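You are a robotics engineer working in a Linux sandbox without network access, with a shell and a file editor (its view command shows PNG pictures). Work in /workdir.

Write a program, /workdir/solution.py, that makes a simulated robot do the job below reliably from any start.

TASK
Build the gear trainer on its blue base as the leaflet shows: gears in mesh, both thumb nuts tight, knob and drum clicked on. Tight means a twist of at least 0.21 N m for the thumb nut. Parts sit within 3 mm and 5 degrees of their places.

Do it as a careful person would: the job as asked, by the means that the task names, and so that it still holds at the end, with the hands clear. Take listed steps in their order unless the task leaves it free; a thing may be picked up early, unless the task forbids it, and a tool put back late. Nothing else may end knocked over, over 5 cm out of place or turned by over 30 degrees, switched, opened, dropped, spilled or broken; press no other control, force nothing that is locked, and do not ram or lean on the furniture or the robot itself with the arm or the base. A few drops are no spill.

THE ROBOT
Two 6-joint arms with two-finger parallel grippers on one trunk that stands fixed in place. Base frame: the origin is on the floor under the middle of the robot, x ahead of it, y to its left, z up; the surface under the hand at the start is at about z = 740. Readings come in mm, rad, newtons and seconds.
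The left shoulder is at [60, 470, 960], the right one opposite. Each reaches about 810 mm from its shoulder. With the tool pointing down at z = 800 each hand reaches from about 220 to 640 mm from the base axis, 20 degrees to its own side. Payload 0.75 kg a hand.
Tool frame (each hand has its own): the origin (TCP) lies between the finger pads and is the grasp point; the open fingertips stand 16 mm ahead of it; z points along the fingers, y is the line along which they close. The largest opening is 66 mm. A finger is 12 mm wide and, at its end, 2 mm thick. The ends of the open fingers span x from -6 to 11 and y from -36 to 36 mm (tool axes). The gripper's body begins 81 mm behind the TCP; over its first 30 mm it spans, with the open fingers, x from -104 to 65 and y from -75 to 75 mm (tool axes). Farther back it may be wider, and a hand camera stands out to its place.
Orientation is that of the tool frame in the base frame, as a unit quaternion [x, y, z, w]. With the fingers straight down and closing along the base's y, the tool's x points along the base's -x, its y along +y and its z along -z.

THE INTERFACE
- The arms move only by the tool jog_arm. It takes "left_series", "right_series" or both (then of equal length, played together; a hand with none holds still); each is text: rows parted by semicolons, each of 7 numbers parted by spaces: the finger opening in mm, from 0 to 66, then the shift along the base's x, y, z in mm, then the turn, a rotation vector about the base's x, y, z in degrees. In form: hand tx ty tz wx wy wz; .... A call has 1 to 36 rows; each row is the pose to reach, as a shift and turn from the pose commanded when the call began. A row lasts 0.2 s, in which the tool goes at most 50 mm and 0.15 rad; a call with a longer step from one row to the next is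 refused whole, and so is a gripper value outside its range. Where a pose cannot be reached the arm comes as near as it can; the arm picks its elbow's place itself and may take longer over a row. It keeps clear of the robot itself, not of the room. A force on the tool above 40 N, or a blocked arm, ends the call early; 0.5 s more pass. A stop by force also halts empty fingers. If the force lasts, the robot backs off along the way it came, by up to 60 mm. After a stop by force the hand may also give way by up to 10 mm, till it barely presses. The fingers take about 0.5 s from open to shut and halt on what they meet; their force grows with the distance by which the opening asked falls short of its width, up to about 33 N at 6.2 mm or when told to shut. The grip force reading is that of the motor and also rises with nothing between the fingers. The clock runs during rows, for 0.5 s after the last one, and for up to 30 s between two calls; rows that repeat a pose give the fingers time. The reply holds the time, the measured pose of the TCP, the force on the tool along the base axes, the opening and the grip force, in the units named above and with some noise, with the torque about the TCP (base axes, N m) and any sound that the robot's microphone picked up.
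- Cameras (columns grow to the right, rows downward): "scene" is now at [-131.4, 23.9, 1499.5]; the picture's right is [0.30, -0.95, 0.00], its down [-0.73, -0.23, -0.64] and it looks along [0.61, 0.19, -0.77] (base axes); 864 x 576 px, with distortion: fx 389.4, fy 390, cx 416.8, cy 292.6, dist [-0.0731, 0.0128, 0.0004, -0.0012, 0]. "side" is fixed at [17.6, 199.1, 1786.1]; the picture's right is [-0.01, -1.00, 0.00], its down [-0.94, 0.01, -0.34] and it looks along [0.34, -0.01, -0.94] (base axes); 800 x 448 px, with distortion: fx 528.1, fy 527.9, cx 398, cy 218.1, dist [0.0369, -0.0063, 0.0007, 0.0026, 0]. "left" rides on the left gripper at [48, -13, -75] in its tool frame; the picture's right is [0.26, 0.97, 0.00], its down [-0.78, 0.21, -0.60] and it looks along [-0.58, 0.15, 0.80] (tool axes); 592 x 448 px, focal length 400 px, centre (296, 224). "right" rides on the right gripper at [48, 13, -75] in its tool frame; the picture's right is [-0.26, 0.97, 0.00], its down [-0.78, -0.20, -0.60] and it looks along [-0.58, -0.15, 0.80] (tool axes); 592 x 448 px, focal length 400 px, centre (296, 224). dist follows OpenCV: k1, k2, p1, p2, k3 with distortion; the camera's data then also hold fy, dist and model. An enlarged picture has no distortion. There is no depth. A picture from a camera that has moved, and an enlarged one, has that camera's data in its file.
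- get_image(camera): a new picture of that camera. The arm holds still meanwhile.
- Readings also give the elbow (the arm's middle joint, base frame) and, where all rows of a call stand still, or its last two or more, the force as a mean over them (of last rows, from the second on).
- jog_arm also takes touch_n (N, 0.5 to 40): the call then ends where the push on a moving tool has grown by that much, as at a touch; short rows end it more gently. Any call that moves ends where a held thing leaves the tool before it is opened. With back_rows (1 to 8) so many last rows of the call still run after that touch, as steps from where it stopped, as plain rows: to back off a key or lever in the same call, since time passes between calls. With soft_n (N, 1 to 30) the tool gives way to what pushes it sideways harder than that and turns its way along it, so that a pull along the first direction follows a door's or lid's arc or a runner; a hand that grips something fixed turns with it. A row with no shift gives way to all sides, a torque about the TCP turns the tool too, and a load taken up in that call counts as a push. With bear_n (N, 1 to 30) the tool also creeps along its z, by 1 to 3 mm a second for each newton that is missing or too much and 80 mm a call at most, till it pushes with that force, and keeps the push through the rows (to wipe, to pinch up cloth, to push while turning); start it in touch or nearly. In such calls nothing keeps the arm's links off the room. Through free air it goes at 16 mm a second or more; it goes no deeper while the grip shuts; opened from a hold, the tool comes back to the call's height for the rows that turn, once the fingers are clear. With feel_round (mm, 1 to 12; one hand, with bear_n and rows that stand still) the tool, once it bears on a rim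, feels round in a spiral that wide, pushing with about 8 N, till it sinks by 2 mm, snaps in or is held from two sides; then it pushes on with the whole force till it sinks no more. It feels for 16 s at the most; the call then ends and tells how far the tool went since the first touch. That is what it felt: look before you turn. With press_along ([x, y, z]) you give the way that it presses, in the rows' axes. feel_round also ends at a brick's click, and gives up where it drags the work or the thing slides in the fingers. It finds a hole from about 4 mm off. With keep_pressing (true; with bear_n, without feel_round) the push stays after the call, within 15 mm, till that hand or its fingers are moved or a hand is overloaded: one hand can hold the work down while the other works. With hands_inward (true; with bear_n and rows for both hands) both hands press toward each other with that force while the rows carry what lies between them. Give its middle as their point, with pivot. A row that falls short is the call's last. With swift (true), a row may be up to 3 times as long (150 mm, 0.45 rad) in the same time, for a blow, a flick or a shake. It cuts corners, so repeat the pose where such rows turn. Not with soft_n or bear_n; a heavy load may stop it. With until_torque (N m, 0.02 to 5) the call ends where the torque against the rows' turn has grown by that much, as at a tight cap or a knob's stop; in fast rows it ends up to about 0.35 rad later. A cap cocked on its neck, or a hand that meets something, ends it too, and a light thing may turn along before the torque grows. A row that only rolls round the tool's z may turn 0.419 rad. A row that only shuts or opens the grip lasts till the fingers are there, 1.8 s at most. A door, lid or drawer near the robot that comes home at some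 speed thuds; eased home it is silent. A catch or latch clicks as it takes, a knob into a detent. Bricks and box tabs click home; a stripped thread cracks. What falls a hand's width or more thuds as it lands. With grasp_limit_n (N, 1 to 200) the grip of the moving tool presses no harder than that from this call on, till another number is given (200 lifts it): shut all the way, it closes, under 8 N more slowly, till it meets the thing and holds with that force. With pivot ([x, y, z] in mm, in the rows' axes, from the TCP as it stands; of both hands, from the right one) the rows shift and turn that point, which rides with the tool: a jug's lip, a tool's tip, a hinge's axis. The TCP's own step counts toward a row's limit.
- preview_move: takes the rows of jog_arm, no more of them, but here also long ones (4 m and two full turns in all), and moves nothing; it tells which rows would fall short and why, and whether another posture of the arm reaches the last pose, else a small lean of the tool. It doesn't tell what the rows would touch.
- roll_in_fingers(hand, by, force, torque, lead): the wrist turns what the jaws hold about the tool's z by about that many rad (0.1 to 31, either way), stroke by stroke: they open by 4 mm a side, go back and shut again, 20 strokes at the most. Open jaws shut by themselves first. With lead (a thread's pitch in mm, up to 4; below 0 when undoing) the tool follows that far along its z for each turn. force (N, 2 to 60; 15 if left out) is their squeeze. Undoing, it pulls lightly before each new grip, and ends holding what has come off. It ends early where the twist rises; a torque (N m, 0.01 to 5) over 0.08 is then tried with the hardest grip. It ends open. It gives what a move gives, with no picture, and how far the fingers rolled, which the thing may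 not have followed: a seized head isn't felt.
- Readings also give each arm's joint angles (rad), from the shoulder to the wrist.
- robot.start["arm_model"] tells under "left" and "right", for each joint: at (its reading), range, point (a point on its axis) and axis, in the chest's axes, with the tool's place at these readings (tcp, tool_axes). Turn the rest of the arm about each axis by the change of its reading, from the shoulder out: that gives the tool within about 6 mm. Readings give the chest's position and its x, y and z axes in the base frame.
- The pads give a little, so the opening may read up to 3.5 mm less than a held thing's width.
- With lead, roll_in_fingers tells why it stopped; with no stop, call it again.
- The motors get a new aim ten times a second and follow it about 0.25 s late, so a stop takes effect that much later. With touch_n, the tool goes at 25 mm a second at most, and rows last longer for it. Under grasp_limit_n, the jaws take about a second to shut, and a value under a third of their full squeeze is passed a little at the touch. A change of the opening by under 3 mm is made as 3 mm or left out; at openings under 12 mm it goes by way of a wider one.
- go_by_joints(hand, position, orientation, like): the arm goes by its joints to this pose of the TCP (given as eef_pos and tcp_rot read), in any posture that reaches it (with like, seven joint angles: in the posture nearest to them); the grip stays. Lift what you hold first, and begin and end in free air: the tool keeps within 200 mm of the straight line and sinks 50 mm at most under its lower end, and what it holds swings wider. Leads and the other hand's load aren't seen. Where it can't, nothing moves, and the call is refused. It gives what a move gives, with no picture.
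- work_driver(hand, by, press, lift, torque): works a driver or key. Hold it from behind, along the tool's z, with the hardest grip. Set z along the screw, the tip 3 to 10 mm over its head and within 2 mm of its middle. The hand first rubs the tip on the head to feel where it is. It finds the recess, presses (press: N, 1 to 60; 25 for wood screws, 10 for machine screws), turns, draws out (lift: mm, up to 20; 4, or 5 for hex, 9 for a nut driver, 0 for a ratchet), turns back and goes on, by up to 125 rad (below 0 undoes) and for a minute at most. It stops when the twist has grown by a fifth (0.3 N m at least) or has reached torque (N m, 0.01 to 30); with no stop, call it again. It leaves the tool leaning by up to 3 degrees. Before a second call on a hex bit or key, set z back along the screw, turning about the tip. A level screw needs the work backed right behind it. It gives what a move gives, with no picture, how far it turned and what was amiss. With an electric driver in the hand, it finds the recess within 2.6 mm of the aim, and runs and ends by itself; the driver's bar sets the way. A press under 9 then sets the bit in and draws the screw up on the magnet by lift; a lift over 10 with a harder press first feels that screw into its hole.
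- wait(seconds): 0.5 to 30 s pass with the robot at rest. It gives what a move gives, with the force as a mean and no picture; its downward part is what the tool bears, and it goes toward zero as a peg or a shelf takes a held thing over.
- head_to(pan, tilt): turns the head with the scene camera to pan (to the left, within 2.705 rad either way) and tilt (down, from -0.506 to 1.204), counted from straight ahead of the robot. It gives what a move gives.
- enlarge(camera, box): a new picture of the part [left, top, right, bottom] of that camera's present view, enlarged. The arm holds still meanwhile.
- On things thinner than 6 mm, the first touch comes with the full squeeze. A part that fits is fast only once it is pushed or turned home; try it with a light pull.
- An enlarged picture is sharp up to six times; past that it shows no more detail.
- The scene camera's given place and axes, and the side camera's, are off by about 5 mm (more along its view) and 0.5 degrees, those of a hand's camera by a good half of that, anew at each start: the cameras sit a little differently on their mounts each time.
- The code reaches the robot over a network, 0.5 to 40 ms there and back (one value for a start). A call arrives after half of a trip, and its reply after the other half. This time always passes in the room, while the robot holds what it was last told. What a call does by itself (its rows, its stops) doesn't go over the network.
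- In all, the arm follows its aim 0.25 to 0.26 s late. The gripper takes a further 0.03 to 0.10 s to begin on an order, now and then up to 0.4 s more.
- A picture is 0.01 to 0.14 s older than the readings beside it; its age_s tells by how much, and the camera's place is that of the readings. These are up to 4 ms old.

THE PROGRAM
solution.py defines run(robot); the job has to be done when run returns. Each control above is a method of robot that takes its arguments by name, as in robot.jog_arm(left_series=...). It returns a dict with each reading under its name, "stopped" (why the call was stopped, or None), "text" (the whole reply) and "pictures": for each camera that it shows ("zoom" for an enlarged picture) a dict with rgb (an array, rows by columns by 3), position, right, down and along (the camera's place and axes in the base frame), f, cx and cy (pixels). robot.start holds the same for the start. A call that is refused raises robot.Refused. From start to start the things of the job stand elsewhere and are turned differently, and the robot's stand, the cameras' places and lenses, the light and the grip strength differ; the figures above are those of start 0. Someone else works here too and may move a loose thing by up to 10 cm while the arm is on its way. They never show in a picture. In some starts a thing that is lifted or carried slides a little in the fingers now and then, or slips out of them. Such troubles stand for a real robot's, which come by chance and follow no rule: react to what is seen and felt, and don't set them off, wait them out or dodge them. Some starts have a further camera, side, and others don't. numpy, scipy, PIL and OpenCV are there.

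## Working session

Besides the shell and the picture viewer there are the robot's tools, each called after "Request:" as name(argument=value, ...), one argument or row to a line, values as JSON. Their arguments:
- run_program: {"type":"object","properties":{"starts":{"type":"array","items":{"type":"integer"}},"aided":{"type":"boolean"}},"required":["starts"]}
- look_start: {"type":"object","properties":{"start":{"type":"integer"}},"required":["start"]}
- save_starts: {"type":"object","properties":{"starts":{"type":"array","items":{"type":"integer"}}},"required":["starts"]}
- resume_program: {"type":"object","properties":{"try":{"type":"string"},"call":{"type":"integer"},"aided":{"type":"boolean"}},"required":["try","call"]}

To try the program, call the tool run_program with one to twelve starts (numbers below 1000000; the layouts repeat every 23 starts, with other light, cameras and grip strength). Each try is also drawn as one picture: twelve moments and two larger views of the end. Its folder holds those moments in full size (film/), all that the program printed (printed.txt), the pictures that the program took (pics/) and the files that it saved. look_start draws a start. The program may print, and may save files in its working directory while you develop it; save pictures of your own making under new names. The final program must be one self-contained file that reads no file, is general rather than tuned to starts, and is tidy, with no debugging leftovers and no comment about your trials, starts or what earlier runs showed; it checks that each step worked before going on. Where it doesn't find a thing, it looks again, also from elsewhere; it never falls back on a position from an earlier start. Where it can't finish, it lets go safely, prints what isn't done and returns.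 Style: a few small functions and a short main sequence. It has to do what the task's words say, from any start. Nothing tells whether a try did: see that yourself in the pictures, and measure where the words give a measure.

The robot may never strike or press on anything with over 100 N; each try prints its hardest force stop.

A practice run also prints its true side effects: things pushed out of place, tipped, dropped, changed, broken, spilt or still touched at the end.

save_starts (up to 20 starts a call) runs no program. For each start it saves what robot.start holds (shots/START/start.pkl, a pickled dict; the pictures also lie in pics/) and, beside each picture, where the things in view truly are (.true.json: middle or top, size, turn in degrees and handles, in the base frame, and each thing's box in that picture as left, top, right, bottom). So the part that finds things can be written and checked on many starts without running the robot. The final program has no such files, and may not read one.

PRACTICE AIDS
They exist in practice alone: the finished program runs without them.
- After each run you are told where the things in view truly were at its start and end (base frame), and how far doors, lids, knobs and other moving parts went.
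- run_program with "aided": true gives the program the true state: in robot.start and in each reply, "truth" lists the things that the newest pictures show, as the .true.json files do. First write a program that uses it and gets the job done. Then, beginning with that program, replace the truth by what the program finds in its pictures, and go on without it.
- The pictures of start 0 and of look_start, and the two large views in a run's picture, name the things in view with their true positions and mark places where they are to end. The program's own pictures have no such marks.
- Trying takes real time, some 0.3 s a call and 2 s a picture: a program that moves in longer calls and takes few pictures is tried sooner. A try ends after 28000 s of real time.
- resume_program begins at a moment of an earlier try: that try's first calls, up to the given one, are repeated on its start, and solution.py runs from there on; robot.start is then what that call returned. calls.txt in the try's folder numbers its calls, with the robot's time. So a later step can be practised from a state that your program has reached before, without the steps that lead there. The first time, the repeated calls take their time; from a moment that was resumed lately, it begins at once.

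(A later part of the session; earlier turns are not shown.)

```bash
cd /workdir; cat src/a_geometry.py src/b_shapes.py src/b_things.py
```

```text
"""Builds the gear trainer with two soft arms, guided by model-based vision.

Lengths are in mm. Poses are 4 x 4 matrices in the robot's base frame. A part's own frame has its
origin in the middle of its underside, and z points up when the part is the right way up.
"""
from contextlib import suppress
from dataclasses import dataclass, replace
from functools import cache
from itertools import product

import cv2
import numpy as np
from numpy import radians as rad
from numpy.linalg import inv, norm
from scipy.linalg import block_diag
from scipy.spatial import ConvexHull
from scipy.spatial.transform import Rotation

# ---------------------------------------------------------------- geometry

X, Y, Z = np.eye(3)
HANDS = ("left", "right")
SIDE = {"left": -1, "right": 1}
TABLE = 740.0


def turn(vector):
    return cv2.Rodrigues(np.asarray(vector, float))[0]


def turn_of(rotation):
    return Rotation.from_matrix(rotation[:3, :3]).as_rotvec()


def pose(rotation=None, place=(0, 0, 0)):
    result = np.eye(4)
    result[:3, 3] = place
    if rotation is not None:
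        result[:3, :3] = rotation
    return result


def shift(x, y, z):
    return pose(place=(x, y, z))


def spin(axis, degrees):
    return pose(turn(axis * rad(degrees)))


def apply(frame, points):
    return np.asarray(points, float) @ frame[:3, :3].T + frame[:3, 3]


def unit(vectors):
    return vectors / np.maximum(norm(vectors, axis=-1, keepdims=True), 1e-9)


def angle(a, b):
    return np.degrees(np.arctan2(norm(np.cross(a, b)), np.dot(a, b)))


def turn_between(a, b):
    return turn(unit(np.cross(a, b)) * rad(angle(a, b)))


def nudged(frame, step, about):
    """The frame turned by step[3:] about a point and shifted by step[:3]."""
    rotation = turn(step[3:])
    return pose(rotation, about + step[:3] - rotation @ about) @ frame


def step_between(old, new, about):
    change = new @ inv(old)
    return np.r_[apply(change, about) - about, turn_of(change)]


def circle(count, phase=0.0):
    a = np.arange(count) * 2 * np.pi / count + phase
    return np.c_[np.cos(a), np.sin(a), np.zeros(count)]


# ---------------------------------------------------------------- shapes

class Shape:
    """A kind of rigid thing as the cameras see it: edges, round rods, convex solids and colour spots."""

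    def __init__(self, name, colour=None, count=1, tilts=(0,), period=0, holds=()):
        self.name, self.colour, self.count = name, colour, count
        self.tilts = tilts                    # in which it can lie, in degrees from upright
        self.period = period                  # the turn after which it looks the same; 0 if it is round
        self.holds = holds                    # where to pinch it: y, z, reach of the fingertips past z, width
        self.edges = np.zeros((0, 4, 3))      # point, tangent, normals of the two faces
        self.bevels = np.zeros(0)             # by how much each edge is chamfered
        self.rods = []                        # foot, radius, height
        self.solids, self.pieces = [], []     # face planes, and corners, of each convex piece
        self.corners = np.zeros((0, 3))
        self.deck = None                      # height of a flat top that parts can fall on
        self.spots = np.zeros((0, 2, 3))      # points that have its colour, and their normals

    @property
    def heart(self):
        return (self.spots[:, 0] if len(self.spots) else self.corners).mean(0)

    @property
    def steady_tilts(self):
        return self.tilts[:2] if self in GEARS else self.tilts

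    @property
    def points(self):
        return np.r_[self.corners, self.spots[:, 0]]

    def add_edges(self, points, tangent, one, other, bevel=0.0):
        self.edges = np.concatenate([self.edges, np.stack(np.broadcast_arrays(points, tangent, one, other), 1)])
        self.bevels = np.r_[self.bevels, [bevel] * len(points)]
        return self

    def line(self, a, b, one, other, gap=2.0):
        a, b = np.asarray(a, float), np.asarray(b, float)
        count = int(norm(b - a) / gap + 0.77) or 1
        along = (np.arange(count)[:, None] + 0.5) / count
        return self.add_edges(a + along * (b - a), unit(b - a), one, other)

    def outline(self, points, normal, gap=2.0):
        for a, b in zip(points, np.roll(points, -1, 0)):
            self.line(a, b, normal, normal, gap)
        return self

    def paint(self, points, normal):
        self.spots = np.concatenate([self.spots, np.stack(np.broadcast_arrays(points, normal), 1)])
        return self

    def solid(self, points):
        points = np.asarray(points, float)
        self.solids.append(np.unique(ConvexHull(points).equations.round(5), axis=0))
        self.pieces.append(points)
        self.corners = np.concatenate(self.pieces)
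        return self

    def drum(self, radius, low, high, at=(0, 0, 0)):
        ring = circle(12) * radius + at
        return self.solid(np.r_[ring + low * Z, ring + high * Z])

    def box(self, low, high, gap=None):
        """A box; with a gap, its edges are sampled too, all but those of its underside."""
        corners = np.array(list(product(*zip(low, high))), float)
        middle = corners.mean(0)
        for a, b in product(corners, repeat=2) if gap else ():
            if np.count_nonzero(b - a) == 1 and (b - a).sum() > 0 and b[2] > low[2]:
                faces = np.diag(np.sign(a - middle))[a == b]
                self.line(a, b, *faces, gap)
        return self.solid(corners)

    def rings(self, profile, at=(0, 0, 0)):
        """The corner circles of a turned profile that runs anticlockwise in (radius, height, chamfer)."""
        profile = np.array(profile, float)
        normals = unit(np.diff(profile[:, :2], axis=0) @ [[0, -1], [1, 0]])
        for (radius, height, bevel), one, other in zip(profile[1:-1], normals, normals[1:]):
            out = circle(int(radius * 2.5 + 12.1))
            if one[0] * other[1] < one[1] * other[0]:       # a hollow corner shows with its wall
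                one = other = max(one, other, key=lambda n: abs(n[0]))
            self.add_edges(out * radius + height * Z + at, np.cross(Z, out),
                           out * one[0] + one[1] * Z, out * other[0] + other[1] * Z, bevel)
        return self

    def turned(self, profile, at=(0, 0, 0), painted=True):
        for (r0, z0, _), (r1, z1, _) in zip(profile, profile[1:]):
            if r0 == r1 and z1 > z0:
                self.rods.append((np.add(at, z0 * Z), r0, z1 - z0))
                self.drum(r0, z0, z1, at)
                for height in np.linspace(z0, z1, int((z1 - z0) / 6) + 3)[1:-1] if painted else ():
                    self.paint(circle(10) * r0 + height * Z + at, circle(10))
            elif z0 == z1 and abs(r0 - r1) > 3 and painted:
                self.paint(circle(20) * (r0 + r1) / 2 + z0 * Z + at, Z * np.sign(r0 - r1))
        return self.rings(profile, at)

    def hole(self, at, radius, bevel):
        return self.rings([(radius + 9, 0, 0), (radius, 0, bevel), (radius, -9, 0)], at)

    def gear(self, teeth, low, high):
        pitch = 1.5 * teeth
        tooth = np.array([(-4.2, -2.3), (0, -2.3), (2.45, -1), (2.45, 1), (0, 2.3), (-4.2, 2.3)]) + (pitch, 0)
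        rim = np.concatenate([out * tooth[:, :1] + np.cross(Z, out) * tooth[:, 1:] for out in circle(teeth)])
        for height, normal in ((low, -Z), (high, Z)):
            self.outline(rim + height * Z, normal, 4.0)
            self.paint(circle(teeth) * (pitch - 5) + height * Z, normal)
        self.paint(circle(teeth) * (pitch + 2) + (low + high) / 2 * Z, circle(teeth))
        return self.drum(pitch + 2, low, high)


@dataclass(eq=False)
class Thing:
    shape: Shape
    frame: np.ndarray
    loose: bool = False

    @property
    def heart(self):
        return apply(self.frame, self.shape.heart)

    @property
    def tilt(self):
        return angle(self.frame[:3, 2], Z)

    @property
    def overhangs(self):
        """Whether it is a gear that lies so that its wheel leans over the end by which it is pinched."""
        return self.shape in GEARS and self.tilt > 110

    def strays(self, other, limit):
        """Whether it lies more than limit mm or degrees from another thing."""
        return max(norm(self.heart - other.heart), angle(self.frame[:3, 2], other.frame[:3, 2])) > limit


def nearest(things, point):
    return min(things, key=lambda thing: norm(thing.heart - point))


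# ---------------------------------------------------------------- the kit

PITCH, STUD = 48.0, 104.0       # from the middle of the base to the outer shafts and to the studs
PLATE = 18.0                    # the height of the base


def bolted_block(shape, x, y, z):
    shape.deck = z
    shape.box((-x, -y, 0), (x, y, z), 3.0).box((-12, y, 0), (12, y + 22, 5), 3.0)
    return shape.box((-12, -y - 22, 0), (12, -y, 5), 3.0)


def base_shape():
    shape = bolted_block(Shape("base", "blue"), 45, 125, PLATE)
    for y in (-PITCH, 0, PITCH):
        mark = np.array([(-4.15, -9.15, 0), (4.15, -9.15, 0), (4.15, 9.15, 0), (-4.15, 9.15, 0)])
        shape.hole((0, y, PLATE), 9.15, 0).outline(mark + (-37.8, y, PLATE), Z, 1.0)
    for y in (-STUD, STUD):
        shape.turned([(4, PLATE, 0), (4, 85.3, 0.9), (0, 85.3, 0)], (0, y, 0), painted=False)
    return shape.paint(list(product((-22, 22), range(-120, 121, 20), [PLATE])), Z)


def rack_shape():
    shape = bolted_block(Shape("rack"), 70, 60, 22)
    for x, y in RACK_HOLES:
        shape.hole((x, y, 22), 6.5, 0)
    return shape


def leaflet_shape():
    face = np.array([(0, -211, 1), (0, 211, 1), (152, 211, 262), (152, -211, 262)], float)
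    return Shape("leaflet").outline(face, unit(Z - 1.7 * X), 4.0).solid(np.r_[face, face[:2] + 304 * X])


def bridge_shape():
    holds = [(y, 5, 3, 36) for y in (0, -24, 24, -76, 76)]
    shape = Shape("bridge", "grey", period=180, holds=holds).box((-18, -120, 0), (18, 120, 10), 3.0)
    for y, radius in ((-STUD, 4.45), (-PITCH, 9.3), (0, 9.3), (PITCH, 9.3), (STUD, 4.45)):
        shape.hole((0, y, 10), radius, 0.65)
    return shape.paint(list(product((-13, 13), range(-110, 111, 20), [10])), Z)


def shaft_shape(name, colour, length, tilts, period):
    holds = [(0, length - 11, 8, 12)] + [(0, 42, 7, 20)] * (colour == "red")
    profile = [(0, 0, 0), (6, 0, 1.1), (6, 16, 0), (10, 16, 0.8), (10, 50.4, 0.8), (6, 50.4, 0), (6, length, 1.1),
               (0, length, 0)]
    return Shape(name, colour, 1, tilts, period, holds).turned(profile, painted=False)


def flanged_shape(name, colour, count, bore, step, flange, height, bevel, tilts):
    profile = [(bore, 5, 0), (bore, 0, 1.1), (9, 0, 0.85), (9, step, 0), (flange, step, bevel), (flange, height, bevel),
               (bore, height, 1.1), (bore, height - 5, 0)]
    holds = [(0, (step + height) / 2, 2.7 if step > 5 else 5.5, 2 * flange)]
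    return Shape(name, colour, count, tilts, 0, holds).turned(profile)


def cap_shape(name, colour, radius):
    profile = [(6, 5, 0), (6, 0, 1), (radius, 0, 0.65), (radius, 14, 0.4), (radius - 0.4, 14, 0),
               (radius - 0.4, 16.3, 0.7), (0, 16.3, 0)]
    shape = Shape(name, colour, 1, (0, 180, 90), 0, [(0, 9, 5.5, 2 * radius)]).turned(profile)
    return shape.rings(profile[:3]).rings(profile[:3])      # the bore alone tells which way is up, so it counts thrice


RACK_HOLES = ((45, 0), (-45, 38), (-45, -38))
BASE, RACK, LEAFLET, BRIDGE = base_shape(), rack_shape(), leaflet_shape(), bridge_shape()
BUSH = flanged_shape("bush", "brass", 6, 6.2, 9, 13, 17, 0.75, (0, 180, 66, 90))
NUT = flanged_shape("thumb nut", "grey", 2, 4.5, 5, 13.5, 14, 0.3, (0, 180, 90))
WHITE = shaft_shape("white gear", "grey", 72, (0, 36, 126), 90).gear(20, 19, 28.6).gear(12, 34, 43.8)
RED = shaft_shape("red gear", "red", 85, (0, 104, 76), 30).gear(12, 19, 28.6)
GREEN = shaft_shape("green gear", "green", 85, (0, 52, 124), 18).gear(20, 34, 43.8)
PILLAR = Shape("pillar", "black", 2, (0, 90), 0, [(0, 33, 8, 20)]).turned(
    [(4.4, 5, 0), (4.4, 0, 1.5), (10, 0, 0.45), (10, 43, 0.45), (4.4, 43, 1.5), (4.4, 38, 0)])
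KNOB, DRUM = cap_shape("knob", "red", 20.7), cap_shape("drum", "green", 15.7)
GEARS = (WHITE, RED, GREEN)
PARTS = (BUSH, *GEARS, PILLAR, BRIDGE, NUT, KNOB, DRUM)
```

```bash
cd /workdir; cat src/c_vision.py
```

```text
# ---------------------------------------------------------------- seeing

VIVID = ("blue", "brass", "red", "green")       # grey and black change much with gloss


def ramp(values, low, high):
    return np.clip((values - low) / (high - low), 0, 1)


class View:
    """A picture with its camera's pose, and the maps that shapes are matched against."""

    def __init__(self, picture, frame, table_colour=None):
        self.rgb, self.frame, self.table_colour = picture["rgb"].astype(np.float32), frame, table_colour
        if table_colour is None:
            some = self.rgb[::4, ::4].reshape(-1, 3)
            self.table_colour = np.median(some[some.sum(1) >= np.percentile(some.sum(1), 75)], axis=0) + 6
        self.f, self.centre = picture["f"], np.array([picture["cx"], picture["cy"]])
        self.size = np.array(self.rgb.shape[1::-1])
        self.tone = cv2.GaussianBlur(np.sqrt(self.rgb + 8) * 16, (0, 0), 0.7)
        self.maps = {}

    @property
    def eye(self):
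        return self.frame[:3, 3]

    def pixels(self, points):
        seen = (points - self.eye) @ self.frame[:3, :3]
        return seen[..., :2] / np.maximum(seen[..., 2:], 1) * self.f + self.centre

    def at_height(self, pixels, height):
        flat = (np.asarray(pixels, float) - self.centre) / self.f
        rays = np.concatenate([flat, np.ones_like(flat[..., :1])], -1) @ self.frame[:3, :3].T
        return self.eye + rays * (height - self.eye[2]) / np.minimum(rays[..., 2:], -0.01)

    def inside(self, pixels, border=3):
        return ((pixels > border) & (pixels < self.size - 1 - border)).all(-1)

    def scale(self, point):
        """Pixels to the millimetre at a point."""
        return self.f / max((point - self.eye) @ self.frame[:3, 2], 20)

    def directions(self, blur):
        """Edge directions as doubled-angle vectors: of length 1 on an edge, 0 on a plain surface."""
        if blur not in self.maps:
            tone = cv2.GaussianBlur(self.tone, (0, 0), max(blur * 0.6, 0.5))
            gx, gy = (cv2.Sobel(tone, -1, *order) / 8 for order in ((1, 0), (0, 1)))
            xx, yy, xy = (gx * gx).sum(2), (gy * gy).sum(2), (gx * gy).sum(2)
            doubled = np.dstack([xx - yy, 2 * xy]) / (xx + yy + 9 / max(blur, 1))[..., None]
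            self.maps[blur] = cv2.GaussianBlur(doubled, (0, 0), max(blur * 0.6, 0.3))
        return self.maps[blur]

    def colour(self, name):
        """How much each pixel has the named colour, judged against the colour of the table."""
        if name not in self.maps:
            tint = np.log((cv2.GaussianBlur(self.rgb, (0, 0), 1.2) + 6) / np.float32(self.table_colour))
            r, g, b = tint.transpose(2, 0, 1)
            bare = np.float32((abs(b - r) < 0.09) & (abs(r - g) < 0.06) & (abs(r) < 0.4))
            cool = b - r - cv2.blur(bare * (b - r), (151, 151)) / (cv2.blur(bare, (151, 151)) + 0.02)
            self.maps.update({
                "blue": ramp(b - r, 0.45, 0.65) * ramp(b - g, 0.1, 0.2),
                "brass": ramp(g - b, 0.15, 0.35) * ramp(r - g, -0.1, 0) * ramp(r - g, 0.45, 0.3),
                "red": ramp(r - g, 0.35, 0.6),
                "green": ramp(g - r, 0.25, 0.5) * ramp(g - b, 0, 0.12),
                "black": ramp(np.maximum(r, b), -0.75, -1.05) * ramp(g, -0.75, -1.05),
                "grey": ramp(cool, 0.025, 0.08) * ramp(cool, 0.55, 0.4) * ramp(r, -1.1, -0.75),
            })
        return self.maps[name]


def camera_frame(picture):
    axes = Rotation.from_matrix(np.c_[picture["right"], picture["down"], picture["along"]])
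    return pose(axes.as_matrix(), picture["position"])


def sample(image, pixels):
    pixels = np.asarray(pixels, np.float32)
    grid = pixels.reshape(len(pixels), -1, 2)
    values = cv2.remap(image, grid[..., 0], grid[..., 1], cv2.INTER_LINEAR, borderMode=cv2.BORDER_REPLICATE)
    return values.reshape(pixels.shape[:-1] + image.shape[2:])


def pierce(planes, starts, rays):
    """Where rays enter and leave a convex solid, in ray lengths. They miss it if they leave first."""
    slope = rays @ planes[:, :3].T
    meets = -(planes[:, 3] + starts @ planes[:, :3].T) / np.where(abs(slope) < 1e-9, 1e-9, slope)
    return np.where(slope <= -1e-9, meets, 0).max(-1), np.where(slope > -1e-9, meets, np.inf).min(-1)


def hidden(eye, points, things, margin=0.0):
    """Which of the points the things hide from the eye."""
    result = np.zeros(len(points), bool)
    for thing in things:
        back = inv(thing.frame)
        start = apply(back, eye)
        rays = apply(back, points) - start
        for planes in thing.shape.solids:
            enters, leaves = pierce(planes - (0, 0, 0, margin), start, rays)
            result |= (enters < leaves) & (enters < 1 - (2.5 + margin) / norm(rays, axis=1))
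    return result


def showing(view, thing, samples, blockers):
    """Those of a thing's samples (each begins with a point in the thing's frame) that a view shows."""
    samples = samples[view.inside(view.pixels(apply(thing.frame, samples[:, 0])))]
    points = apply(thing.frame, samples[:, 0])
    return samples[~(hidden(view.eye, points, [thing]) | hidden(view.eye, points, blockers, 0.7))]


def outline_of(shape, eye):
    """The points and tangents of a shape's edges and sides, and whether they face the eye."""
    points, tangents, one, other = shape.edges.transpose(1, 0, 2)
    facing = np.einsum("nij,nj->ni", shape.edges[:, 2:], unit(eye - points))
    upper = (facing[:, 0] > facing[:, 1]) == (facing.sum(1) > 0)        # which side of a chamfer is the outline
    share = np.where(facing.min(1) > 0, abs(one[:, 2]), upper)[:, None]
    pieces = [np.stack([points - shape.bevels[:, None] * (share * one + (1 - share) * other), tangents], 1)]
    shown = [facing.max(1) > 0.08]
    for (foot, radius, height), sign in product(shape.rods, (-1, 1)):
        towards = (eye - foot) * (1, 1, 0)
        cos = radius / max(norm(towards), radius)
        out = unit(towards) * cos + sign * np.cross(Z, unit(towards)) * np.sqrt(1 - cos * cos)
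        count = int(height * min(norm(towards) / norm(eye - foot), 0.67) + 0.1)         # few if seen end on
        heights = np.linspace(1.3, height - 1.3, count)[:, None] * Z
        pieces.append(np.stack(np.broadcast_arrays(foot + out * radius + heights, Z), 1))
        shown.append(np.full(len(heights), cos < 0.8))
    return np.concatenate(pieces), np.concatenate(shown)


def contour(view, thing, blockers):
    """The points and tangents of the edges that a thing shows, in its own frame."""
    edges, shown = outline_of(thing.shape, apply(inv(thing.frame), view.eye))
    return showing(view, thing, edges[shown], blockers)


def colour_pixels(view, thing, blockers):
    """The pixels at which a thing should show its colour."""
    spots, eye = thing.shape.spots, apply(inv(thing.frame), view.eye)
    spots = spots[(spots[:, 1] * unit(eye - spots[:, 0])).sum(1) > 0.25]
    return view.pixels(apply(thing.frame, showing(view, thing, spots, blockers)[:, 0]))


def project_edges(view, edges, frame):
    """Each edge sample's point, its pixel and the edge's normal in the picture."""
    points = apply(frame, edges[:, 0])
    pixels = view.pixels(points)
    along = unit(view.pixels(apply(frame, edges[:, 0] + 0.1 * edges[:, 1])) - pixels)
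    return points, pixels, along @ [[0, 1], [-1, 0]]


def nearest_edges(view, pixels, normals, reach):
    """How far along each normal the picture's best edge lies, and how clear that edge is."""
    offsets = np.arange(-int(2 * reach) - 3, int(2 * reach) + 4)
    lines = pixels[:, None] + offsets[:, None] * normals[:, None]
    along = normals[:, None] @ [[0, 1], [-1, 0]]
    one, middle, other = (sample(view.tone, lines + k * along) for k in (-1, 0, 1))
    mean = (one + middle + other) / 3
    slope = norm(mean[:, 2:] - mean[:, :-2], axis=2) / 2
    aslant = norm(other - one, axis=2)[:, 2:-2] / 2
    before, here, after = slope[:, :-2], slope[:, 1:-1], slope[:, 2:]
    peaks = (here > before) & (here >= after) & (here > 1.5 * aslant)
    clear = peaks * here ** 2 / (here ** 2 + 16)
    places = offsets[2:-2] + np.clip((before - after) / np.minimum(2 * (before + after - 2 * here), -1e-6), -1, 1)
    best = (clear * here ** 0.3 * np.exp(-(places / reach) ** 2 / 2)).argmax(1)
    rows = np.arange(len(pixels))
    return places[rows, best], clear[rows, best]


def spread(sigmas, axes=np.eye(3)):
    """The covariance of a pose that is known to sigmas (mm and degrees) along the given axes."""
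    both = np.kron(np.eye(2), axes[:3, :3])
    return both @ np.diag(np.r_[sigmas[:3], rad(sigmas[3:])] ** 2) @ both.T


@dataclass
class Match:
    thing: Thing
    score: float            # 1 if all edges are where the shape has them
    doubt: np.ndarray = None
    count: int = 0          # of the edge samples in view

    @property
    def evidence(self):
        """What speaks for the match, less what speaks against it. Unlike the score, it grows with the detail."""
        return self.score * (self.count + 10) - 0.4 * self.count


def slide(view, thing, span, blockers=()):
    """Slides a thing's outline and colour over the picture, by up to span mm, to where they fit best."""
    edges, spots = contour(view, thing, blockers), colour_pixels(view, thing, blockers)
    if len(edges) < 12:
        return Match(thing, -1.0)
    edges = edges[np.linspace(0, len(edges) - 1, min(len(edges), 160)).astype(int)]
    points, pixels, normals = project_edges(view, edges, thing.frame)
    scale = view.scale(points.mean(0))
    blur = 2 if span * scale < 30 else 3
    line = np.linspace(-span, span, 2 * int(np.ceil(span * scale / blur)) + 1)
    shifts = np.stack(np.meshgrid(line, line), -1).reshape(-1, 2)
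    doubled = np.c_[normals[:, 0] ** 2 - normals[:, 1] ** 2, 2 * normals.prod(1)].astype(np.float32)
    scores = np.einsum("nsk,nk->s", sample(view.directions(blur), pixels[:, None] + shifts * scale), doubled)
    scores /= len(edges) + 10
    if len(spots) > 3:
        lacking = 1 - sample(view.colour(thing.shape.colour), spots[:, None] + shifts * scale).mean(0)
        scores *= 1 - lacking * (0.7 if thing.shape.colour in VIVID else 0.3)
    frame = shift(*view.frame[:3, :2] @ shifts[scores.argmax()]) @ thing.frame
    return Match(replace(thing, frame=frame), scores.max())


def fit(views, thing, doubt, blockers=(), prior=None, reaches=(5, 3, 2, 1.5, 1.2)):
    """Refines a thing's pose by the edges in the views. doubt is the prior's covariance, about its heart."""
    prior = prior or thing
    about, spring = prior.heart, inv(doubt)
    for k, reach in enumerate(np.repeat(reaches, 2)):
        if k % 4 == 0:
            shown = [(view, edges) for view in views if len(edges := contour(view, thing, blockers)) > 8]
        if not shown:
            return Match(thing, 0.0, doubt)
        slopes, errors, clears = [], [], []
        for view, edges in shown:
            points, pixels, normals = project_edges(view, edges, thing.frame)
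            error, clear = nearest_edges(view, pixels, normals, reach)
            depth = (points - view.eye) @ view.frame[:3, 2:3]
            push = np.c_[normals * view.f, -((pixels - view.centre) * normals).sum(1)] @ view.frame[:3, :3].T / depth
            slopes.append(np.c_[push, np.cross(points - about, push)])
            errors.append(error)
            clears.append(clear)
        slope, error, clear = map(np.concatenate, (slopes, errors, clears))
        step, pull = np.zeros(6), spring @ step_between(thing.frame, prior.frame, about)
        for width in (reach, reach * 0.6, reach * 0.5):
            weighted = slope.T * clear / (1 + ((error - slope @ step) / width) ** 2) ** 2 / (4 * reach)
            step = np.linalg.solve(weighted @ slope + spring, weighted @ error + pull)
        thing = replace(thing, frame=nudged(thing.frame, step, about))
    score = np.sum(clear * np.exp(-((error - slope @ step) / 1.5) ** 2)) / (len(error) + 10)
    return Match(thing, score, inv(weighted @ slope + spring), len(error))


def share_of(colours, view, thing, blockers):
    """How much of a thing shows in any of the colours."""
    pixels = colour_pixels(view, thing, blockers)
    return sample(sum(map(view.colour, colours)), pixels).mean() if len(pixels) > 3 else 0


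def with_colour(view, match, blockers):
    """The match, with a lower score as far as the thing's colour is missing."""
    share = share_of([match.thing.shape.colour], view, match.thing, blockers)
    return replace(match, score=match.score * ramp(share, 0.1, 0.55))


def has_its_colour(view, thing, blockers, lenient):
    """Whether a thing shows no strange colour and, unless glare is allowed for, its own."""
    own = {thing.shape.colour} & set(VIVID)
    return (share_of(set(VIVID) - own, view, thing, blockers) < 0.25
            and (not own or lenient or share_of(own, view, thing, blockers) > 0.4))


def ranked(matches):
    return sorted(matches, key=lambda match: -match.score)


def best(matches):
    return ranked(matches)[0]


def scattered(view, thing, doubt):
    """Guesses at a pose that differ in their turn and in their distance from the eye, as far as these are in doubt."""
    degrees, ray = np.degrees(np.sqrt(np.trace(doubt[3:, 3:]))), unit(thing.heart - view.eye)
    steps = np.random.default_rng(0).multivariate_normal(np.zeros(6), 1.5 * doubt, int(25 + 6 * degrees) * (degrees > 2))
    return [thing] + [replace(thing, frame=nudged(thing.frame, np.r_[ray * (ray @ step[:3]), step[3:]], thing.heart))
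                      for step in steps]


def lookalikes(thing):
    """A thing, and the poses that are easily taken for its own: a gear a little turned, the bridge one hole on."""
    changes = [np.eye(4)]
    if thing.shape is BRIDGE:
        changes += [shift(0, y, 0) for y in (-PITCH, PITCH)]
    elif thing.shape in GEARS:
        changes += [spin(Z, degrees) for degrees in range(3, thing.shape.period, 3)]
    return [replace(thing, frame=thing.frame @ change) for change in changes]


def flipped(thing):
    return replace(thing, frame=thing.frame @ shift(0, 0, thing.shape.corners[:, 2].max()) @ spin(X, 180))


def likeliest(view, guesses, span, blockers, favour=1.0):
    """The guess that can be slid to the best fit. The first one's score is multiplied by favour."""
    scores = np.array([slide(view, guess, span, blockers).score for guess in guesses])
    scores[0] *= favour
    return guesses[scores.argmax()]
```

```bash
cd /workdir; cat src/d_bench.py src/e_arm.py
```

```text
# ---------------------------------------------------------------- the bench

SURE, LIKELY = 0.55, 0.35                       # scores of matches
WORKTOP = np.array([(-250, -520), (330, 440)])  # the trainer's part of the table, from its bolted base


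class Failed(Exception):
    """A step didn't work."""


def top_at(things, points):
    """The height of the highest thing over each of the points, or of the table."""
    heights = np.full(points.shape[:-1], TABLE)
    for thing in things:
        back = inv(thing.frame)
        for planes in thing.shape.solids:
            enters, leaves = pierce(planes, apply(back, points * (1, 1, 0) + 2000 * Z), -back[:3, 2])
            heights = np.where(enters < leaves, np.maximum(heights, 2000 - enters), heights)
    return heights


def lying(shape, tilt, heading, place):
    """A thing at rest on a level surface, with its heart over the given place on that surface."""
    frame = spin(Z, heading) @ spin(X, tilt)
    x, y, _ = apply(frame, shape.heart)
    return Thing(shape, shift(*place - np.array([x, y, apply(frame, shape.corners)[:, 2].min()])) @ frame, True)


def on_ray(view, thing, pixel):
    """The thing shifted level, so that its heart shows at the pixel."""
    return replace(thing, frame=shift(*view.at_height(pixel, thing.heart[2]) - thing.heart) @ thing.frame)


def settle(view, match, blockers, floor=None):
    """Makes a rough match exact: finds a gear's teeth, then fits the pose near to how it lies."""
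    height = match.thing.heart[2] if floor is None else floor
    thing = on_ray(view, replace(match.thing, frame=shift(0, 0, height - match.thing.heart[2]) @ match.thing.frame),
                   view.pixels(match.thing.heart))
    level = thing.tilt < 1 or thing.tilt > 179
    doubt = spread([6, 6, 1, 1, 1, 8] if level else [6, 6, 3, 8, 8, 10])
    if thing.shape in GEARS:
        thing = fit([view], thing, doubt, blockers, reaches=(6, 4)).thing if not level else thing
        return fit([view], best(slide(view, turned, 2.5, blockers) for turned in lookalikes(thing)).thing, doubt, blockers)
    return best(fit([view], guess, doubt, blockers) for guess in lookalikes(thing))


def overlaps(thing, others):
    """Whether a thing would stand inside one of the others."""
    points = apply(thing.frame, (thing.shape.spots[:, 0] + thing.shape.heart) / 2)
    return any(norm(thing.heart - other.heart) < 15 or any(
        (np.c_[apply(inv(other.frame), points), np.ones(len(points))] @ planes.T < -1).all(1).any()
        for planes in other.shape.solids) for other in others)


def disc(width):
    return cv2.getStructuringElement(cv2.MORPH_ELLIPSE, [int(width) | 1] * 2)


def outlines(mask):
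    return cv2.findContours(mask, cv2.RETR_EXTERNAL, cv2.CHAIN_APPROX_NONE)[0]


def blobs(view, colour, known=()):
    """The middle, long axis and length (pixels) of each patch of a colour that isn't on a known thing."""
    scale = view.scale(view.at_height(view.size / 2, TABLE))
    mask = (view.colour(colour) > 0.4).astype(np.uint8)
    for thing in known:
        for piece in thing.shape.pieces:
            hull = cv2.convexHull(np.clip(view.pixels(apply(thing.frame, piece)), -9999, 9999).astype(np.int32))
            cv2.polylines(cv2.fillConvexPoly(mask, hull, 0), [hull], True, 0, int(2 * scale) + 1)
    mask = cv2.morphologyEx(cv2.morphologyEx(mask, cv2.MORPH_OPEN, disc(2.5 * scale)), cv2.MORPH_CLOSE, disc(3 * scale))
    mask = cv2.drawContours(mask, outlines(mask), -1, 1, -1)
    for outline in outlines(cv2.morphologyEx(mask, cv2.MORPH_OPEN, disc((13 if colour == "grey" else 7) * scale))):
        middle, sides, degrees = cv2.minAreaRect(outline)
        degrees += 90 * (sides[1] > sides[0])
        yield np.array(middle), np.array([np.cos(rad(degrees)), np.sin(rad(degrees))]), max(sides)


def recognise(view, shape, blob, floor, blockers, may_lean):
    """How well, and in which pose, a shape that rests at the floor's height explains a patch of colour."""
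    pixel, axis, length = blob
    ends = view.at_height([pixel, pixel + axis], floor)
    across = np.degrees(np.arctan2(*(ends[1] - ends[0])[1::-1])) + 90
    length, size = length / view.scale(ends[0]), np.ptp(shape.spots[:, 0], axis=0).max()
    span = 35 if shape is BRIDGE else max(12, (length - size) / 2)
    found = Match(None, 0.0)
    leans = [tilt for tilt in range(18, 180, 18) if may_lean and abs(np.subtract(shape.tilts, tilt)).min() > 8]
    for tilt in (*shape.tilts, *leans * (shape is not BRIDGE)) if 0.45 * size < length < size + 75 else ():
        headings = (across + np.arange(-6, 7, 2) if shape is BRIDGE else range(0, 360, 15) if tilt % 180
                    else range(0, 18, 6) if shape.period else [0])
        guesses = [on_ray(view, lying(shape, tilt, heading, floor * Z), pixel) for heading in headings]
        rough = ranked(slide(view, guess, span, blockers) for guess in guesses)
        match = best(with_colour(view, settle(view, match, blockers, guesses[0].heart[2]), blockers)
                     for match in rough[:2])
        trust = (0.9 if tilt and shape not in GEARS else 1) * (0.9 if tilt in leans else 1)
        found = best([found, replace(match, score=match.score * trust)])
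        if found.score > 0.6 and tilt:
            break
    return found


class Bench:
    """What is known about the things on the table, in the frame that the scene camera gives."""

    def __init__(self, robot, arms):
        self.robot, self.arms, self.things = robot, arms, []
        self.ghosts = []            # things that a close look didn't bear out
        self.correction = np.eye(4)
        self.whole = self.table_colour = self.base = self.rack = None

    def find_fixtures(self):
        """Finds the base, turning the head if need be, and then the rack and the leaflet beside it."""
        for pan in (0.0, 0.5, -0.5, None):
            self.whole = self.robot.get_image(camera="scene")["pictures"]["scene"]
            self.table_colour = np.percentile(self.whole["rgb"][200:330, 330:530], 65, axis=(0, 1))
            if self.find_base():
                break
            if pan is None:
                raise Failed("the blue base isn't to be seen")
            self.robot.head_to(pan=pan, tilt=0.85)
        self.rack = self.find_fixture(RACK, (46, 285), (60, 60, 20), 40)
        self.find_fixture(LEAFLET, (215, 30), (150, 330, 300), 110)

    def zoom(self, middle, half):
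        """An enlarged scene picture that holds a box standing on the table."""
        corners = np.array(list(product((-1, 1), (-1, 1), (0, 1)))) * half + (*middle[:2], TABLE)
        view = View(self.whole, self.correction @ camera_frame(self.whole))
        flat = (view.pixels(corners) - view.centre) / view.f
        bend = self.whole.get("dist", [0])[0] * np.minimum((flat ** 2).sum(1, keepdims=True), 1.5)
        pixels = np.clip(flat * (1 + bend) * view.f + view.centre, 0, view.size).astype(int)
        picture = self.robot.enlarge(camera="scene", box=[*pixels.min(0).tolist(), *pixels.max(0).tolist()])
        picture = picture["pictures"]["zoom"]
        return View(picture, self.correction @ camera_frame(picture), self.table_colour)

    def bare_table(self, view):
        """The colour of the table round the base."""
        points = apply(self.base.frame, [(x, y, 0) for x in range(-120, 121, 15) for y in range(-180, 181, 15)])
        points = points[view.inside(view.pixels(points)) & ~hidden(view.eye, points, self.things, 8)]
        return np.median(sample(view.rgb, view.pixels(points)[None])[0], axis=0) + 6

    def find_base(self):
        """Finds the base, and corrects the scene camera's pose by the base's size and levelness."""
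        whole = View(self.whole, camera_frame(self.whole), self.table_colour)
        places = [whole.at_height(pixel, TABLE + PLATE) for pixel, _, length in blobs(whole, "blue") if length > 50]
        for place in sorted(places, key=lambda place: norm(place - (450, 0, TABLE)))[:4]:
            view = self.zoom(place, (70, 170, 90))
            rough = best(slide(view, lying(BASE, 0, heading, place - PLATE * Z), 25) for heading in range(-30, 31, 2))
            match = fit([view], rough.thing, spread([20, 20, 20, 0.5, 0.5, 5]), reaches=(8, 5, 3, 2, 1.5, 1.2))
            if match.score > 0.4:
                seen = match.thing.frame
                level = pose(turn_between(seen[:3, 2], Z) @ seen[:3, :3], view.at_height(view.pixels(seen[:3, 3]), TABLE))
                self.correction = level @ inv(seen)
                self.base, view.frame = Thing(BASE, level), self.correction @ view.frame
                self.things.append(self.base)
                self.table_colour = self.bare_table(view)
                break
        return self.base

    def find_fixture(self, shape, near, half, span):
        place = apply(self.base.frame, (*near, 0))
        view = self.zoom(place + (half[0] - 60) * X, np.add(half, (40, 40, 0)))
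        guesses = [Thing(shape, self.base.frame @ shift(*near, 0) @ spin(Z, heading)) for heading in range(-12, 13, 2)]
        rough = best(slide(view, guess, span, [self.base]) for guess in guesses)
        match = settle(view, rough, [self.base], guesses[0].heart[2])
        self.things.append(match.thing)
        return match.thing

    def on_worktop(self, points, margin):
        flat = apply(inv(self.base.frame), points)[..., :2]
        return ((flat > WORKTOP[0] + margin) & (flat < WORKTOP[1] - margin)).all(-1)

    def besides(self, thing):
        return [other for other in self.things if other is not thing]

    def loose(self, shape=None):
        return [thing for thing in self.things if thing.loose and shape in (None, thing.shape)]

    def fixed(self):
        return [thing for thing in self.things if not thing.loose]

    def missing(self, shape):
        return shape.count - sum(thing.shape is shape for thing in self.things)

    def survey(self):
        """Looks for the missing parts in the scene camera's pictures."""
        y = self.base.frame[1, 3]
        self.search([self.zoom((x, y + aside), (140, 165, 70)) for x in (340, 610) for aside in (-310, 0, 310)])

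    def search(self, views, blockers=(), bars=(SURE, LIKELY)):
        """Adds the missing parts that the views show, the clearest first."""
        for least, colour in product(bars, ("brass", "red", "green", "black", "grey")):
            known = [thing for thing in self.things if thing.shape.deck is None or (thing.shape, colour) == (RACK, "grey")]
            wanted = any(shape.colour == colour and self.missing(shape) for shape in PARTS)
            patches = [(view, blob) for view in views if wanted for blob in blobs(view, colour, [*known, *blockers])]
            matches = []
            for view, blob in sorted(patches, key=lambda patch: abs(patch[1][0] / patch[0].size - 0.5).max()):
                matches += self.explain(view, blob, colour, [*self.things, *blockers], least < SURE)
                self.accept(matches, SURE)
            self.accept(matches, least)

    def explain(self, view, blob, colour, blockers, may_lean):
        """The matches of the missing parts with a patch of colour."""
        place = view.at_height(blob[0], TABLE)
        covers = [thing for thing in self.things if hidden(view.eye, place[None], [thing], 1)[0]]
        if not self.on_worktop(place, -50) or any(thing.shape.colour == colour for thing in covers):
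            return []
        decks = [thing for thing in covers if thing.shape.deck]
        floors = [TABLE] + [TABLE + thing.shape.deck for thing in decks]
        matches = [(recognise(view, shape, blob, floor, blockers, may_lean), floor) for floor in floors
                   for shape in PARTS if shape.colour == colour and self.missing(shape)]
        return [match for match, floor in matches if match.thing and top_at(decks, match.thing.heart) > floor - 1
                and self.on_worktop(match.thing.heart, -30 if match.thing.shape in GEARS else 2)]

    def accept(self, matches, least):
        for match in ranked(matches):
            if (match.score > least and self.missing(match.thing.shape)
                    and not overlaps(match.thing, self.things + self.ghosts * int(least < SURE))):
                self.things.append(match.thing)
                match.thing.score = match.score  #dev


# ---------------------------------------------------------------- an arm

UPPER_ARM, FOREARM, HAND, KINK = 305.85, 300.0, 199.75, 0.19595
DOWN = pose(np.diag([-1.0, 1.0, -1.0]))
WIDE = 66.0
TIP = np.array([3.4, 0, 16.2])                                  # the middle of the fingertips, in the tool frame
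STIFFNESS = np.array([43, 265, 227, 10.4, 37, 10.4]) * 1000     # of the joints, in N mm to the radian
END_STOPS = np.array([3, 1.212, 3.05, 3, 2.15, 3])              # joint angles that are never commanded past
LOWEST = np.array([-2.9, -1.7, 0.2 + KINK, -2, 0.2, -2.85])     # the joint angles that it works between
HIGHEST = np.array([2.9, 1.205, 3, 2, 2.1, 2.85])
FIXED = spread([0.05, 0.05, 0.05, 0.02, 0.02, 0.02])
ASKEW = spread([8, 8, 10, 10, 10, 10])
WANDER = spread([0.5, 0.5, 0.5, 0.15, 0.15, 0.15])              # what joint offsets don't explain of the tool's pose
PLAY = block_diag(np.diag(rad([0.4, 0.4, 0.4, 1.5, 1.5, 1.5]) ** 2), 4 * np.eye(3), WANDER)    # in a strange posture


def shoulder(hand):
    return np.array([60.0, -470.0 * SIDE[hand], 960.0])


def forward(hand, joints, about=None):
    """The tool's pose at the joint angles, and the shift and turn that each joint gives to a point."""
    roll, frame, points, axes = SIDE[hand] * Z, pose(place=shoulder(hand)), [], []
    links = zip((roll, Y, Y, roll, Y, roll), joints + (0, KINK, -KINK, 0, 0, 0), (0, UPPER_ARM, FOREARM, 0, 0, HAND))
    for axis, turned, length in links:
        points.append(frame[:3, 3])
        axes.append(frame[:3, :3] @ axis)
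        frame = frame @ pose(turn(axis * turned)) @ shift(0, 0, length)
    about = frame[:3, 3] if about is None else about
    return frame, np.c_[np.cross(axes, about - np.array(points)), axes].T


def inverse(hand, tools):
    """The joint angles for tool poses. The elbow comes out nearly straight where they are out of reach."""
    x, y, z = (tools[..., :3, 3] - HAND * tools[..., :3, 2] - shoulder(hand)).T
    cos = np.clip((x * x + y * y + z * z - UPPER_ARM ** 2 - FOREARM ** 2) / (2 * UPPER_ARM * FOREARM), -1, 0.995)
    swing, bend = np.arctan2(y, x), np.arccos(cos)
    dip = np.arctan2(np.hypot(x, y), z) - np.arctan2(FOREARM * np.sin(bend), UPPER_ARM + FOREARM * cos)
    forearm = Rotation.from_euler("ZY", np.stack([swing, dip + bend], -1)).as_matrix()
    wrist = (forearm.swapaxes(-1, -2) @ tools[..., :3, :3]).T
    joints = [swing, dip - KINK, bend + KINK, np.arctan2(wrist[2, 1], wrist[2, 0]),
              np.arccos(np.clip(wrist[2, 2], -1, 1)), np.arctan2(wrist[1, 2], -wrist[0, 2])]
    return np.stack(joints, -1) * np.array([SIDE[hand], 1, 1, SIDE[hand], 1, SIDE[hand]])


def aim_for(hand, joints, heading, force=(0, 0, 0)):
    """The pose to command so that the joints arrive, in spite of their sag and friction, and push with a force."""
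    tool, slopes = forward(hand, joints)
    levers = forward(hand, joints, apply(tool, -110 * Z))[1][2] / 1000
    sag = levers * (0, 45, 30, 170, -50, 0)
    friction = np.array([1.8, max(-35 * levers[1] - 3, 9), 5.1, 1, 2.3, 0.5])
    aim = joints + (sag + friction * heading) / 1000 + force @ slopes[:3] / STIFFNESS
    return forward(hand, np.minimum(aim, END_STOPS))[0]


def finger_sections(gap):
    """The cross sections of both fingers at the tip, the knuckle and the root."""
    sections = [(-1.6, 8.4, 0, 1.85, 16.2), (-18.2, 18.2, 4.5, 23.1, -32.5), (-25, 25, 5, 25, -62)]
    finger = np.array([[(x0, y0, z), (x1, y0, z), (x1, y1, z), (x0, y1, z)] for x0, x1, y0, y1, z in sections])
    return [(finger + gap / 2 * Y) * (1, side, 1) for side in (-1, 1)]


def fingers_shape(gap):
    shape = Shape("fingers")
    for tip, knuckle, root in finger_sections(gap):
        inward = -np.sign(tip[2, 1]) * Y
        shape.line(tip[0], knuckle[0], inward, inward, 1.5).line(tip[0], tip[1], inward, inward, 0.8)
        shape.line(tip[2], knuckle[2], X, X, 1.5).line(tip[1], tip[2], X, X, 0.5).solid(np.r_[tip, knuckle, root])
    return shape


def between(start, end, shares):
    step = step_between(start, end, start[:3, 3])
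    return [nudged(start, step * share, start[:3, 3]) for share in shares]


def eased(count):
    return np.sin(np.arange(1, count + 1) / count * np.pi / 2) ** 2


class Arm:
    """Moves one arm in the bench's frame. Its camera keeps a Kalman estimate of the readings' errors."""

    def __init__(self, robot, hand):
        self.robot, self.hand, side = robot, hand, SIDE[hand]
        self.errors = np.zeros(15)          # joint offsets, shift of the bench, and what is left at the tool
        self.doubt = block_diag(np.diag(rad([0.8, 0.8, 0.8, 2.5, 2.5, 2.5]) ** 2), 144 * np.eye(3), WANDER)
        axes = [[-0.256 * side, -0.776, -0.576], [0.967, -0.206 * side, -0.153 * side], [0, -0.596, 0.803]]
        self.mount = pose(Rotation.from_matrix(axes).as_matrix(), (48, 13 * side, -74.5))
        self.opening, self.load = WIDE, None            # a held thing's frame is given in the tool frame
        self.joints, self.snaps = None, []              # snaps: where the tool was when one was heard
        self.read(robot.start)
        self.aim = self.heading = self.unsure = None
        self.reset_aim()

    def reset_aim(self):
        """Takes the commanded pose to be the one that holds the arm where it is."""
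        self.heading, self.unsure = np.zeros(6), 100.0
        self.aim = aim_for(self.hand, self.joints, self.heading)

    def read(self, reply):
        self.reply = reply
        place, quaternion = self.reading("eef_pos"), self.reading("tcp_rot")
        joints = inverse(self.hand, pose(Rotation.from_quat(quaternion).as_matrix(), place))
        kept = 1.0 if self.joints is None else np.exp(-norm(joints - self.joints) / 0.25)
        fading = np.r_[np.ones(9), np.full(6, min(kept, 0.97))]
        self.joints, self.errors = joints, self.errors * fading
        self.doubt = self.doubt * np.outer(fading, fading)
        self.doubt[9:, 9:] += (1 - fading[-1] ** 2) * WANDER
        if any("snap" in line for line in reply.get("text", "").splitlines() if line.startswith("heard")):
            self.snaps.append(self.tool[:3, 3])

    def reading(self, name):
        return np.array(self.reply[f"{self.hand}_{name}"])

    @property
    def tool(self):
        tool = shift(*self.errors[6:9]) @ forward(self.hand, self.joints + self.errors[:6])[0]
        return nudged(tool, self.errors[9:], tool[:3, 3])

    @property
    def gap(self):
        return float(self.reading("finger_gap"))

    @property
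    def roll(self):
        """The wrist's last joint, in degrees clockwise as seen from above."""
        return np.degrees(SIDE[self.hand] * (self.joints[5] + self.errors[5]))

    @property
    def held(self):
        return replace(self.load, frame=self.tool @ self.load.frame)

    def joints_for(self, tools):
        tools = np.array(tools)
        tools[..., :3, :3] = turn(-self.errors[12:]) @ tools[..., :3, :3]
        tools[..., :3, 3] -= self.errors[6:9] + self.errors[9:12]
        return inverse(self.hand, tools) - self.errors[:6]

    def jog(self, aims, **options):
        """Plays commanded poses as rows. Tells whether they ran to their end."""
        for first in range(0, len(aims), 22):
            batch = aims[first:first + 22]
            steps = [step_between(self.aim, aim, self.aim[:3, 3]) for aim in batch]
            rows = "; ".join(" ".join(f"{v:.3f}" for v in (self.opening, *s[:3], *np.degrees(s[3:]))) for s in steps)
            self.read(self.robot.jog_arm(**{f"{self.hand}_series": rows}, **options))
            self.aim = batch[-1]
            halted = self.reply["stopped"] or "out of reach" in self.reply["text"]
            if halted:
                self.reset_aim()
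            if self.load and self.gap < 5:
                name, self.load = self.load.shape.name, None
                raise Failed(f"the {name} slipped out of the fingers")
            if halted:
                return False
        return True

    def follow(self, tools, force=None, **options):
        """Runs through poses. Without a force the way is free, so a miss is put down to the aim."""
        aims, first = [self.aim], self.joints
        last = first
        for joints in self.joints_for(tools):
            moves = abs(joints - last) > (0.0006, 0.001, 0.002, 0.002, 0.002, 0.002)
            self.heading, last = np.where(moves, np.sign(joints - last), self.heading), np.where(moves, joints, last)
            aim = aim_for(self.hand, joints, self.heading, np.zeros(3) if force is None else force)
            step = step_between(aims[-1], aim, aims[-1][:3, 3])
            count = int(max(norm(step[:3]) / 48, norm(step[3:]) / 0.14)) + 1
            aims += between(aims[-1], aim, np.arange(1, count + 1) / count)
        heading = self.heading  #dev
        done = self.jog(aims[1:] + aims[-1:], **options)
        miss = step_between(tools[-1], self.tool, tools[-1][:3, 3])
        note("move", self.hand, "free" if force is None else force, "miss", miss * (1, 1, 1, 57.3, 57.3, 57.3), "q", (joints - self.joints) * 1000, "hd", heading.astype(int), "F", self.reading("contact_force"), "gap", self.reading("finger_gap"), self.reply["stopped"] or "", level=2)  #dev
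        record(self.hand, first, joints, inverse(self.hand, aim), self.joints, heading, force is None, self.reading('contact_force'), self.reading('ft_torque'), self.load and self.load.shape.name, len(aims), miss, self.unsure)  #dev
        if done and force is None and (joints < END_STOPS).all() and joints[2] > LOWEST[2] - 0.05:
            self.unsure += 0.2 + (norm(joints - first) / 0.3) ** 2
            self.unsure /= 1 + self.unsure
            self.aim = nudged(self.aim, self.unsure * miss, self.aim[:3, 3])
        return done

    def move(self, target, pace=20.0, force=None, **options):
        """Goes straight to a pose, by pace mm to a row."""
        step = step_between(self.tool, target, self.tool[:3, 3])
        count = int(max(norm(step[:3]) / pace, norm(step[3:]) / 0.07)) + 2
        return self.follow(between(self.tool, target, eased(count)), force, **options)

    def set_fingers(self, opening, **options):
        self.opening = min(opening, WIDE)
        self.jog([self.aim] * 3, **options)

    def view(self):
        picture = self.robot.get_image(camera=self.hand)["pictures"][self.hand]
        return View(picture, self.tool @ self.mount)

    def blockers(self):
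        fingers = Thing(fingers_shape(self.gap), self.tool)
        return [fingers, self.held] if self.load else [fingers]

    def find_mount(self, views):
        """Finds how the camera sits on the hand, by the outline of the open fingers."""
        fingers = Thing(fingers_shape(self.gap), np.eye(4))
        fingers.shape.solids = []
        for view in views:
            view.frame = self.mount
        guesses = [replace(fingers, frame=shift(*self.mount[:3, 2] * farther)) for farther in range(-12, 13, 3)]
        doubt = spread([4, 4, 4, 0.3, 0.3, 0.3])
        match = best(fit(views, slide(view, guess, 10).thing, doubt, prior=fingers, reaches=(8, 5, 3, 2, 1.2))
                     for view, guess in product(views, guesses))
        note("mount", self.hand, match.score, match.thing.frame[:3, 3])  #dev
        self.mount = inv(match.thing.frame) @ self.mount

    def slopes(self, point):
        """How a point that rides with the tool shifts and turns with each of the errors."""
        lever = np.eye(6)
        lever[:3, 3:] = np.cross(np.eye(3), point - self.tool[:3, 3]).T
        joints = forward(self.hand, self.joints + self.errors[:6], point - self.errors[6:9])[1]
        return np.c_[joints, np.eye(6, 3), lever]

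    def locate(self, view, thing, doubt, others, span=0.0):
        """Finds a thing in this hand's view, allowing for the doubt about its pose and about the tool's."""
        view.frame, slopes = self.tool @ self.mount, self.slopes(thing.heart)
        own, blockers = slopes @ self.doubt @ slopes.T, self.blockers() + [other for other in others if other is not thing]
        span = max(span, 2.5 * np.sqrt(np.trace((own + doubt)[:3, :3])))
        guesses = scattered(view, thing, own + doubt if doubt is ASKEW else own)
        rough = ranked(slide(view, guess, span, blockers) for guess in guesses)
        starts = [(start, (10, 6, 4, 2, 1.5, 1.2)[0 if span > 8 else 2:]) for start in rough[:5]]
        match = best(fit([view], start.thing, own + doubt, blockers, thing, reaches)
                     for start, reaches in [*starts, (rough[0], (2.5, 1.5, 1.2))])
        note("sight", self.hand, thing.shape.name, "span", span, "rough", rough[0].score, "score", match.score, "n", match.count, "tilt", match.thing.tilt, "off", step_between(thing.frame, match.thing.frame, thing.heart) * (1, 1, 1, 57.3, 57.3, 57.3), picture=(view, [match.thing], blockers))  #dev
        return match

    def learn(self, view, thing, doubt, match):
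        """Corrects the tool's pose by where a thing was found. Gives the thing as it is then seen."""
        tool, slopes = self.tool, self.slopes(thing.heart)
        expected = slopes @ self.doubt @ slopes.T + doubt
        gain = self.doubt @ slopes.T @ inv(expected)
        self.errors = self.errors + gain @ step_between(match.thing.frame, thing.frame, thing.heart)
        self.doubt = self.doubt - gain @ (expected - match.doubt) @ gain.T
        view.frame = self.tool @ self.mount
        return replace(thing, frame=self.tool @ inv(tool) @ match.thing.frame)

    def sight(self, view, thing, doubt, others, least=0.28):
        """Finds a thing and corrects the tool's pose by it. The match lacks a thing if it's poor."""
        match = self.locate(view, thing, doubt, others)
        return replace(match, thing=self.learn(view, thing, doubt, match) if match.score > least else None)

    def take_bearing(self, view, things):
        """Corrects the tool's pose by the base, and by the fitted bridge if little of the base shows."""
        for mark in (thing for thing in things if thing.shape in (BASE, BRIDGE) and not thing.loose):
            doubt = FIXED if mark.shape is BASE else 60 * FIXED
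            match = self.sight(view, mark, doubt, things)
            if match.count > 90:
                if match.score < 0.5:       # the arm may be much farther off than thought
                    self.doubt = self.doubt + PLAY
                    if not self.sight(view, mark, doubt, things, max(match.score, 0.25) + 0.2).thing:
                        self.doubt = self.doubt - PLAY
                return

    def find_part(self, view, guesses, doubt, others, span):
        """Finds a part near one of its guessed poses, also if it's upside down or askew. Gives it as seen, or None."""
        blockers, found = others + self.blockers(), []
        guess = likeliest(view, guesses, max(0.6 * span, 3), blockers, 1.1)
        ways, twins = [guess, flipped(guess)], [other for other in others if other.shape is guess.shape]
        for leeway, way in product((doubt, ASKEW), ways[:1 + (180 in guess.shape.tilts)]):
            least = 0.45 if guess.shape is BRIDGE else 0.3 if way is guess else 0.5
            if leeway is ASKEW:
                plain = max((match.score for match, _, used in found if used is doubt), default=0)
                if plain > 0.45 * (view.scale(guess.heart) > 3):        # only a close look tells a slight lean
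                    break
                least = max(plain + 0.2, 0.55)
            match = self.locate(view, way, leeway, others, span)
            glare = way is guess and leeway is doubt and match.score > SURE
            if (match.score > least and nearest([guess, *twins], match.thing.heart) is guess
                    and has_its_colour(view, match.thing, blockers, glare)
                    and all(match.thing.strays(earlier.thing, 10) for earlier, *_ in found)):
                found.append((match, way, leeway))
        if found:
            match, way, leeway = max(found, key=lambda entry: entry[0].evidence + 12 * (entry[1] is guess))
            return self.learn(view, way, leeway, match)

    def sight_load(self, view, others):
        """Checks how the held thing sits in the fingers, and finds it again if it has slid. Tells if it was seen."""
        held, blockers, tip = self.held, self.blockers()[:1] + others, apply(self.tool, TIP)
        snug = spread([0.15, 0.1, 0.15, 0.25, 0.3, 3], self.tool)
        match = fit([view], held, snug, blockers)
        first = match.score  #dev
        if match.score < 0.5 and held.shape in GEARS:
            held = likeliest(view, lookalikes(held), 3, blockers, 1.1)
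            match = best([match, fit([view], held, snug, blockers)])
        for degrees in (0, -8, 8, -16, 16, -24, 24)[:1 if match.score > 0.5 else None]:
            guess = replace(held, frame=nudged(held.frame, np.r_[0, 0, 0, self.tool[:3, 1] * rad(degrees)], tip))
            slid = fit([view], slide(view, guess, 10, blockers).thing, spread([3, 0.4, 3, 1.5, 5, 4], self.tool),
                       blockers, guess, (8, 5, 3, 2, 1.5, 1.2))
            tipped = angle(held.frame[:3, 2], slid.thing.frame[:3, 2])
            match = best([match, replace(slid, score=slid.score - 0.1 - tipped / 350)])
        note("load", self.hand, held.shape.name, "first", first, "score", match.score, "off (tool)", np.kron(np.eye(2), self.tool[:3, :3].T) @ step_between(held.frame, match.thing.frame, held.heart) * (1, 1, 1, 57.3, 57.3, 57.3), picture=(view, [match.thing], blockers))  #dev
        if match.score > 0.2:
            self.load = replace(held, frame=inv(self.tool) @ match.thing.frame)
        return match.score > 0.2
```

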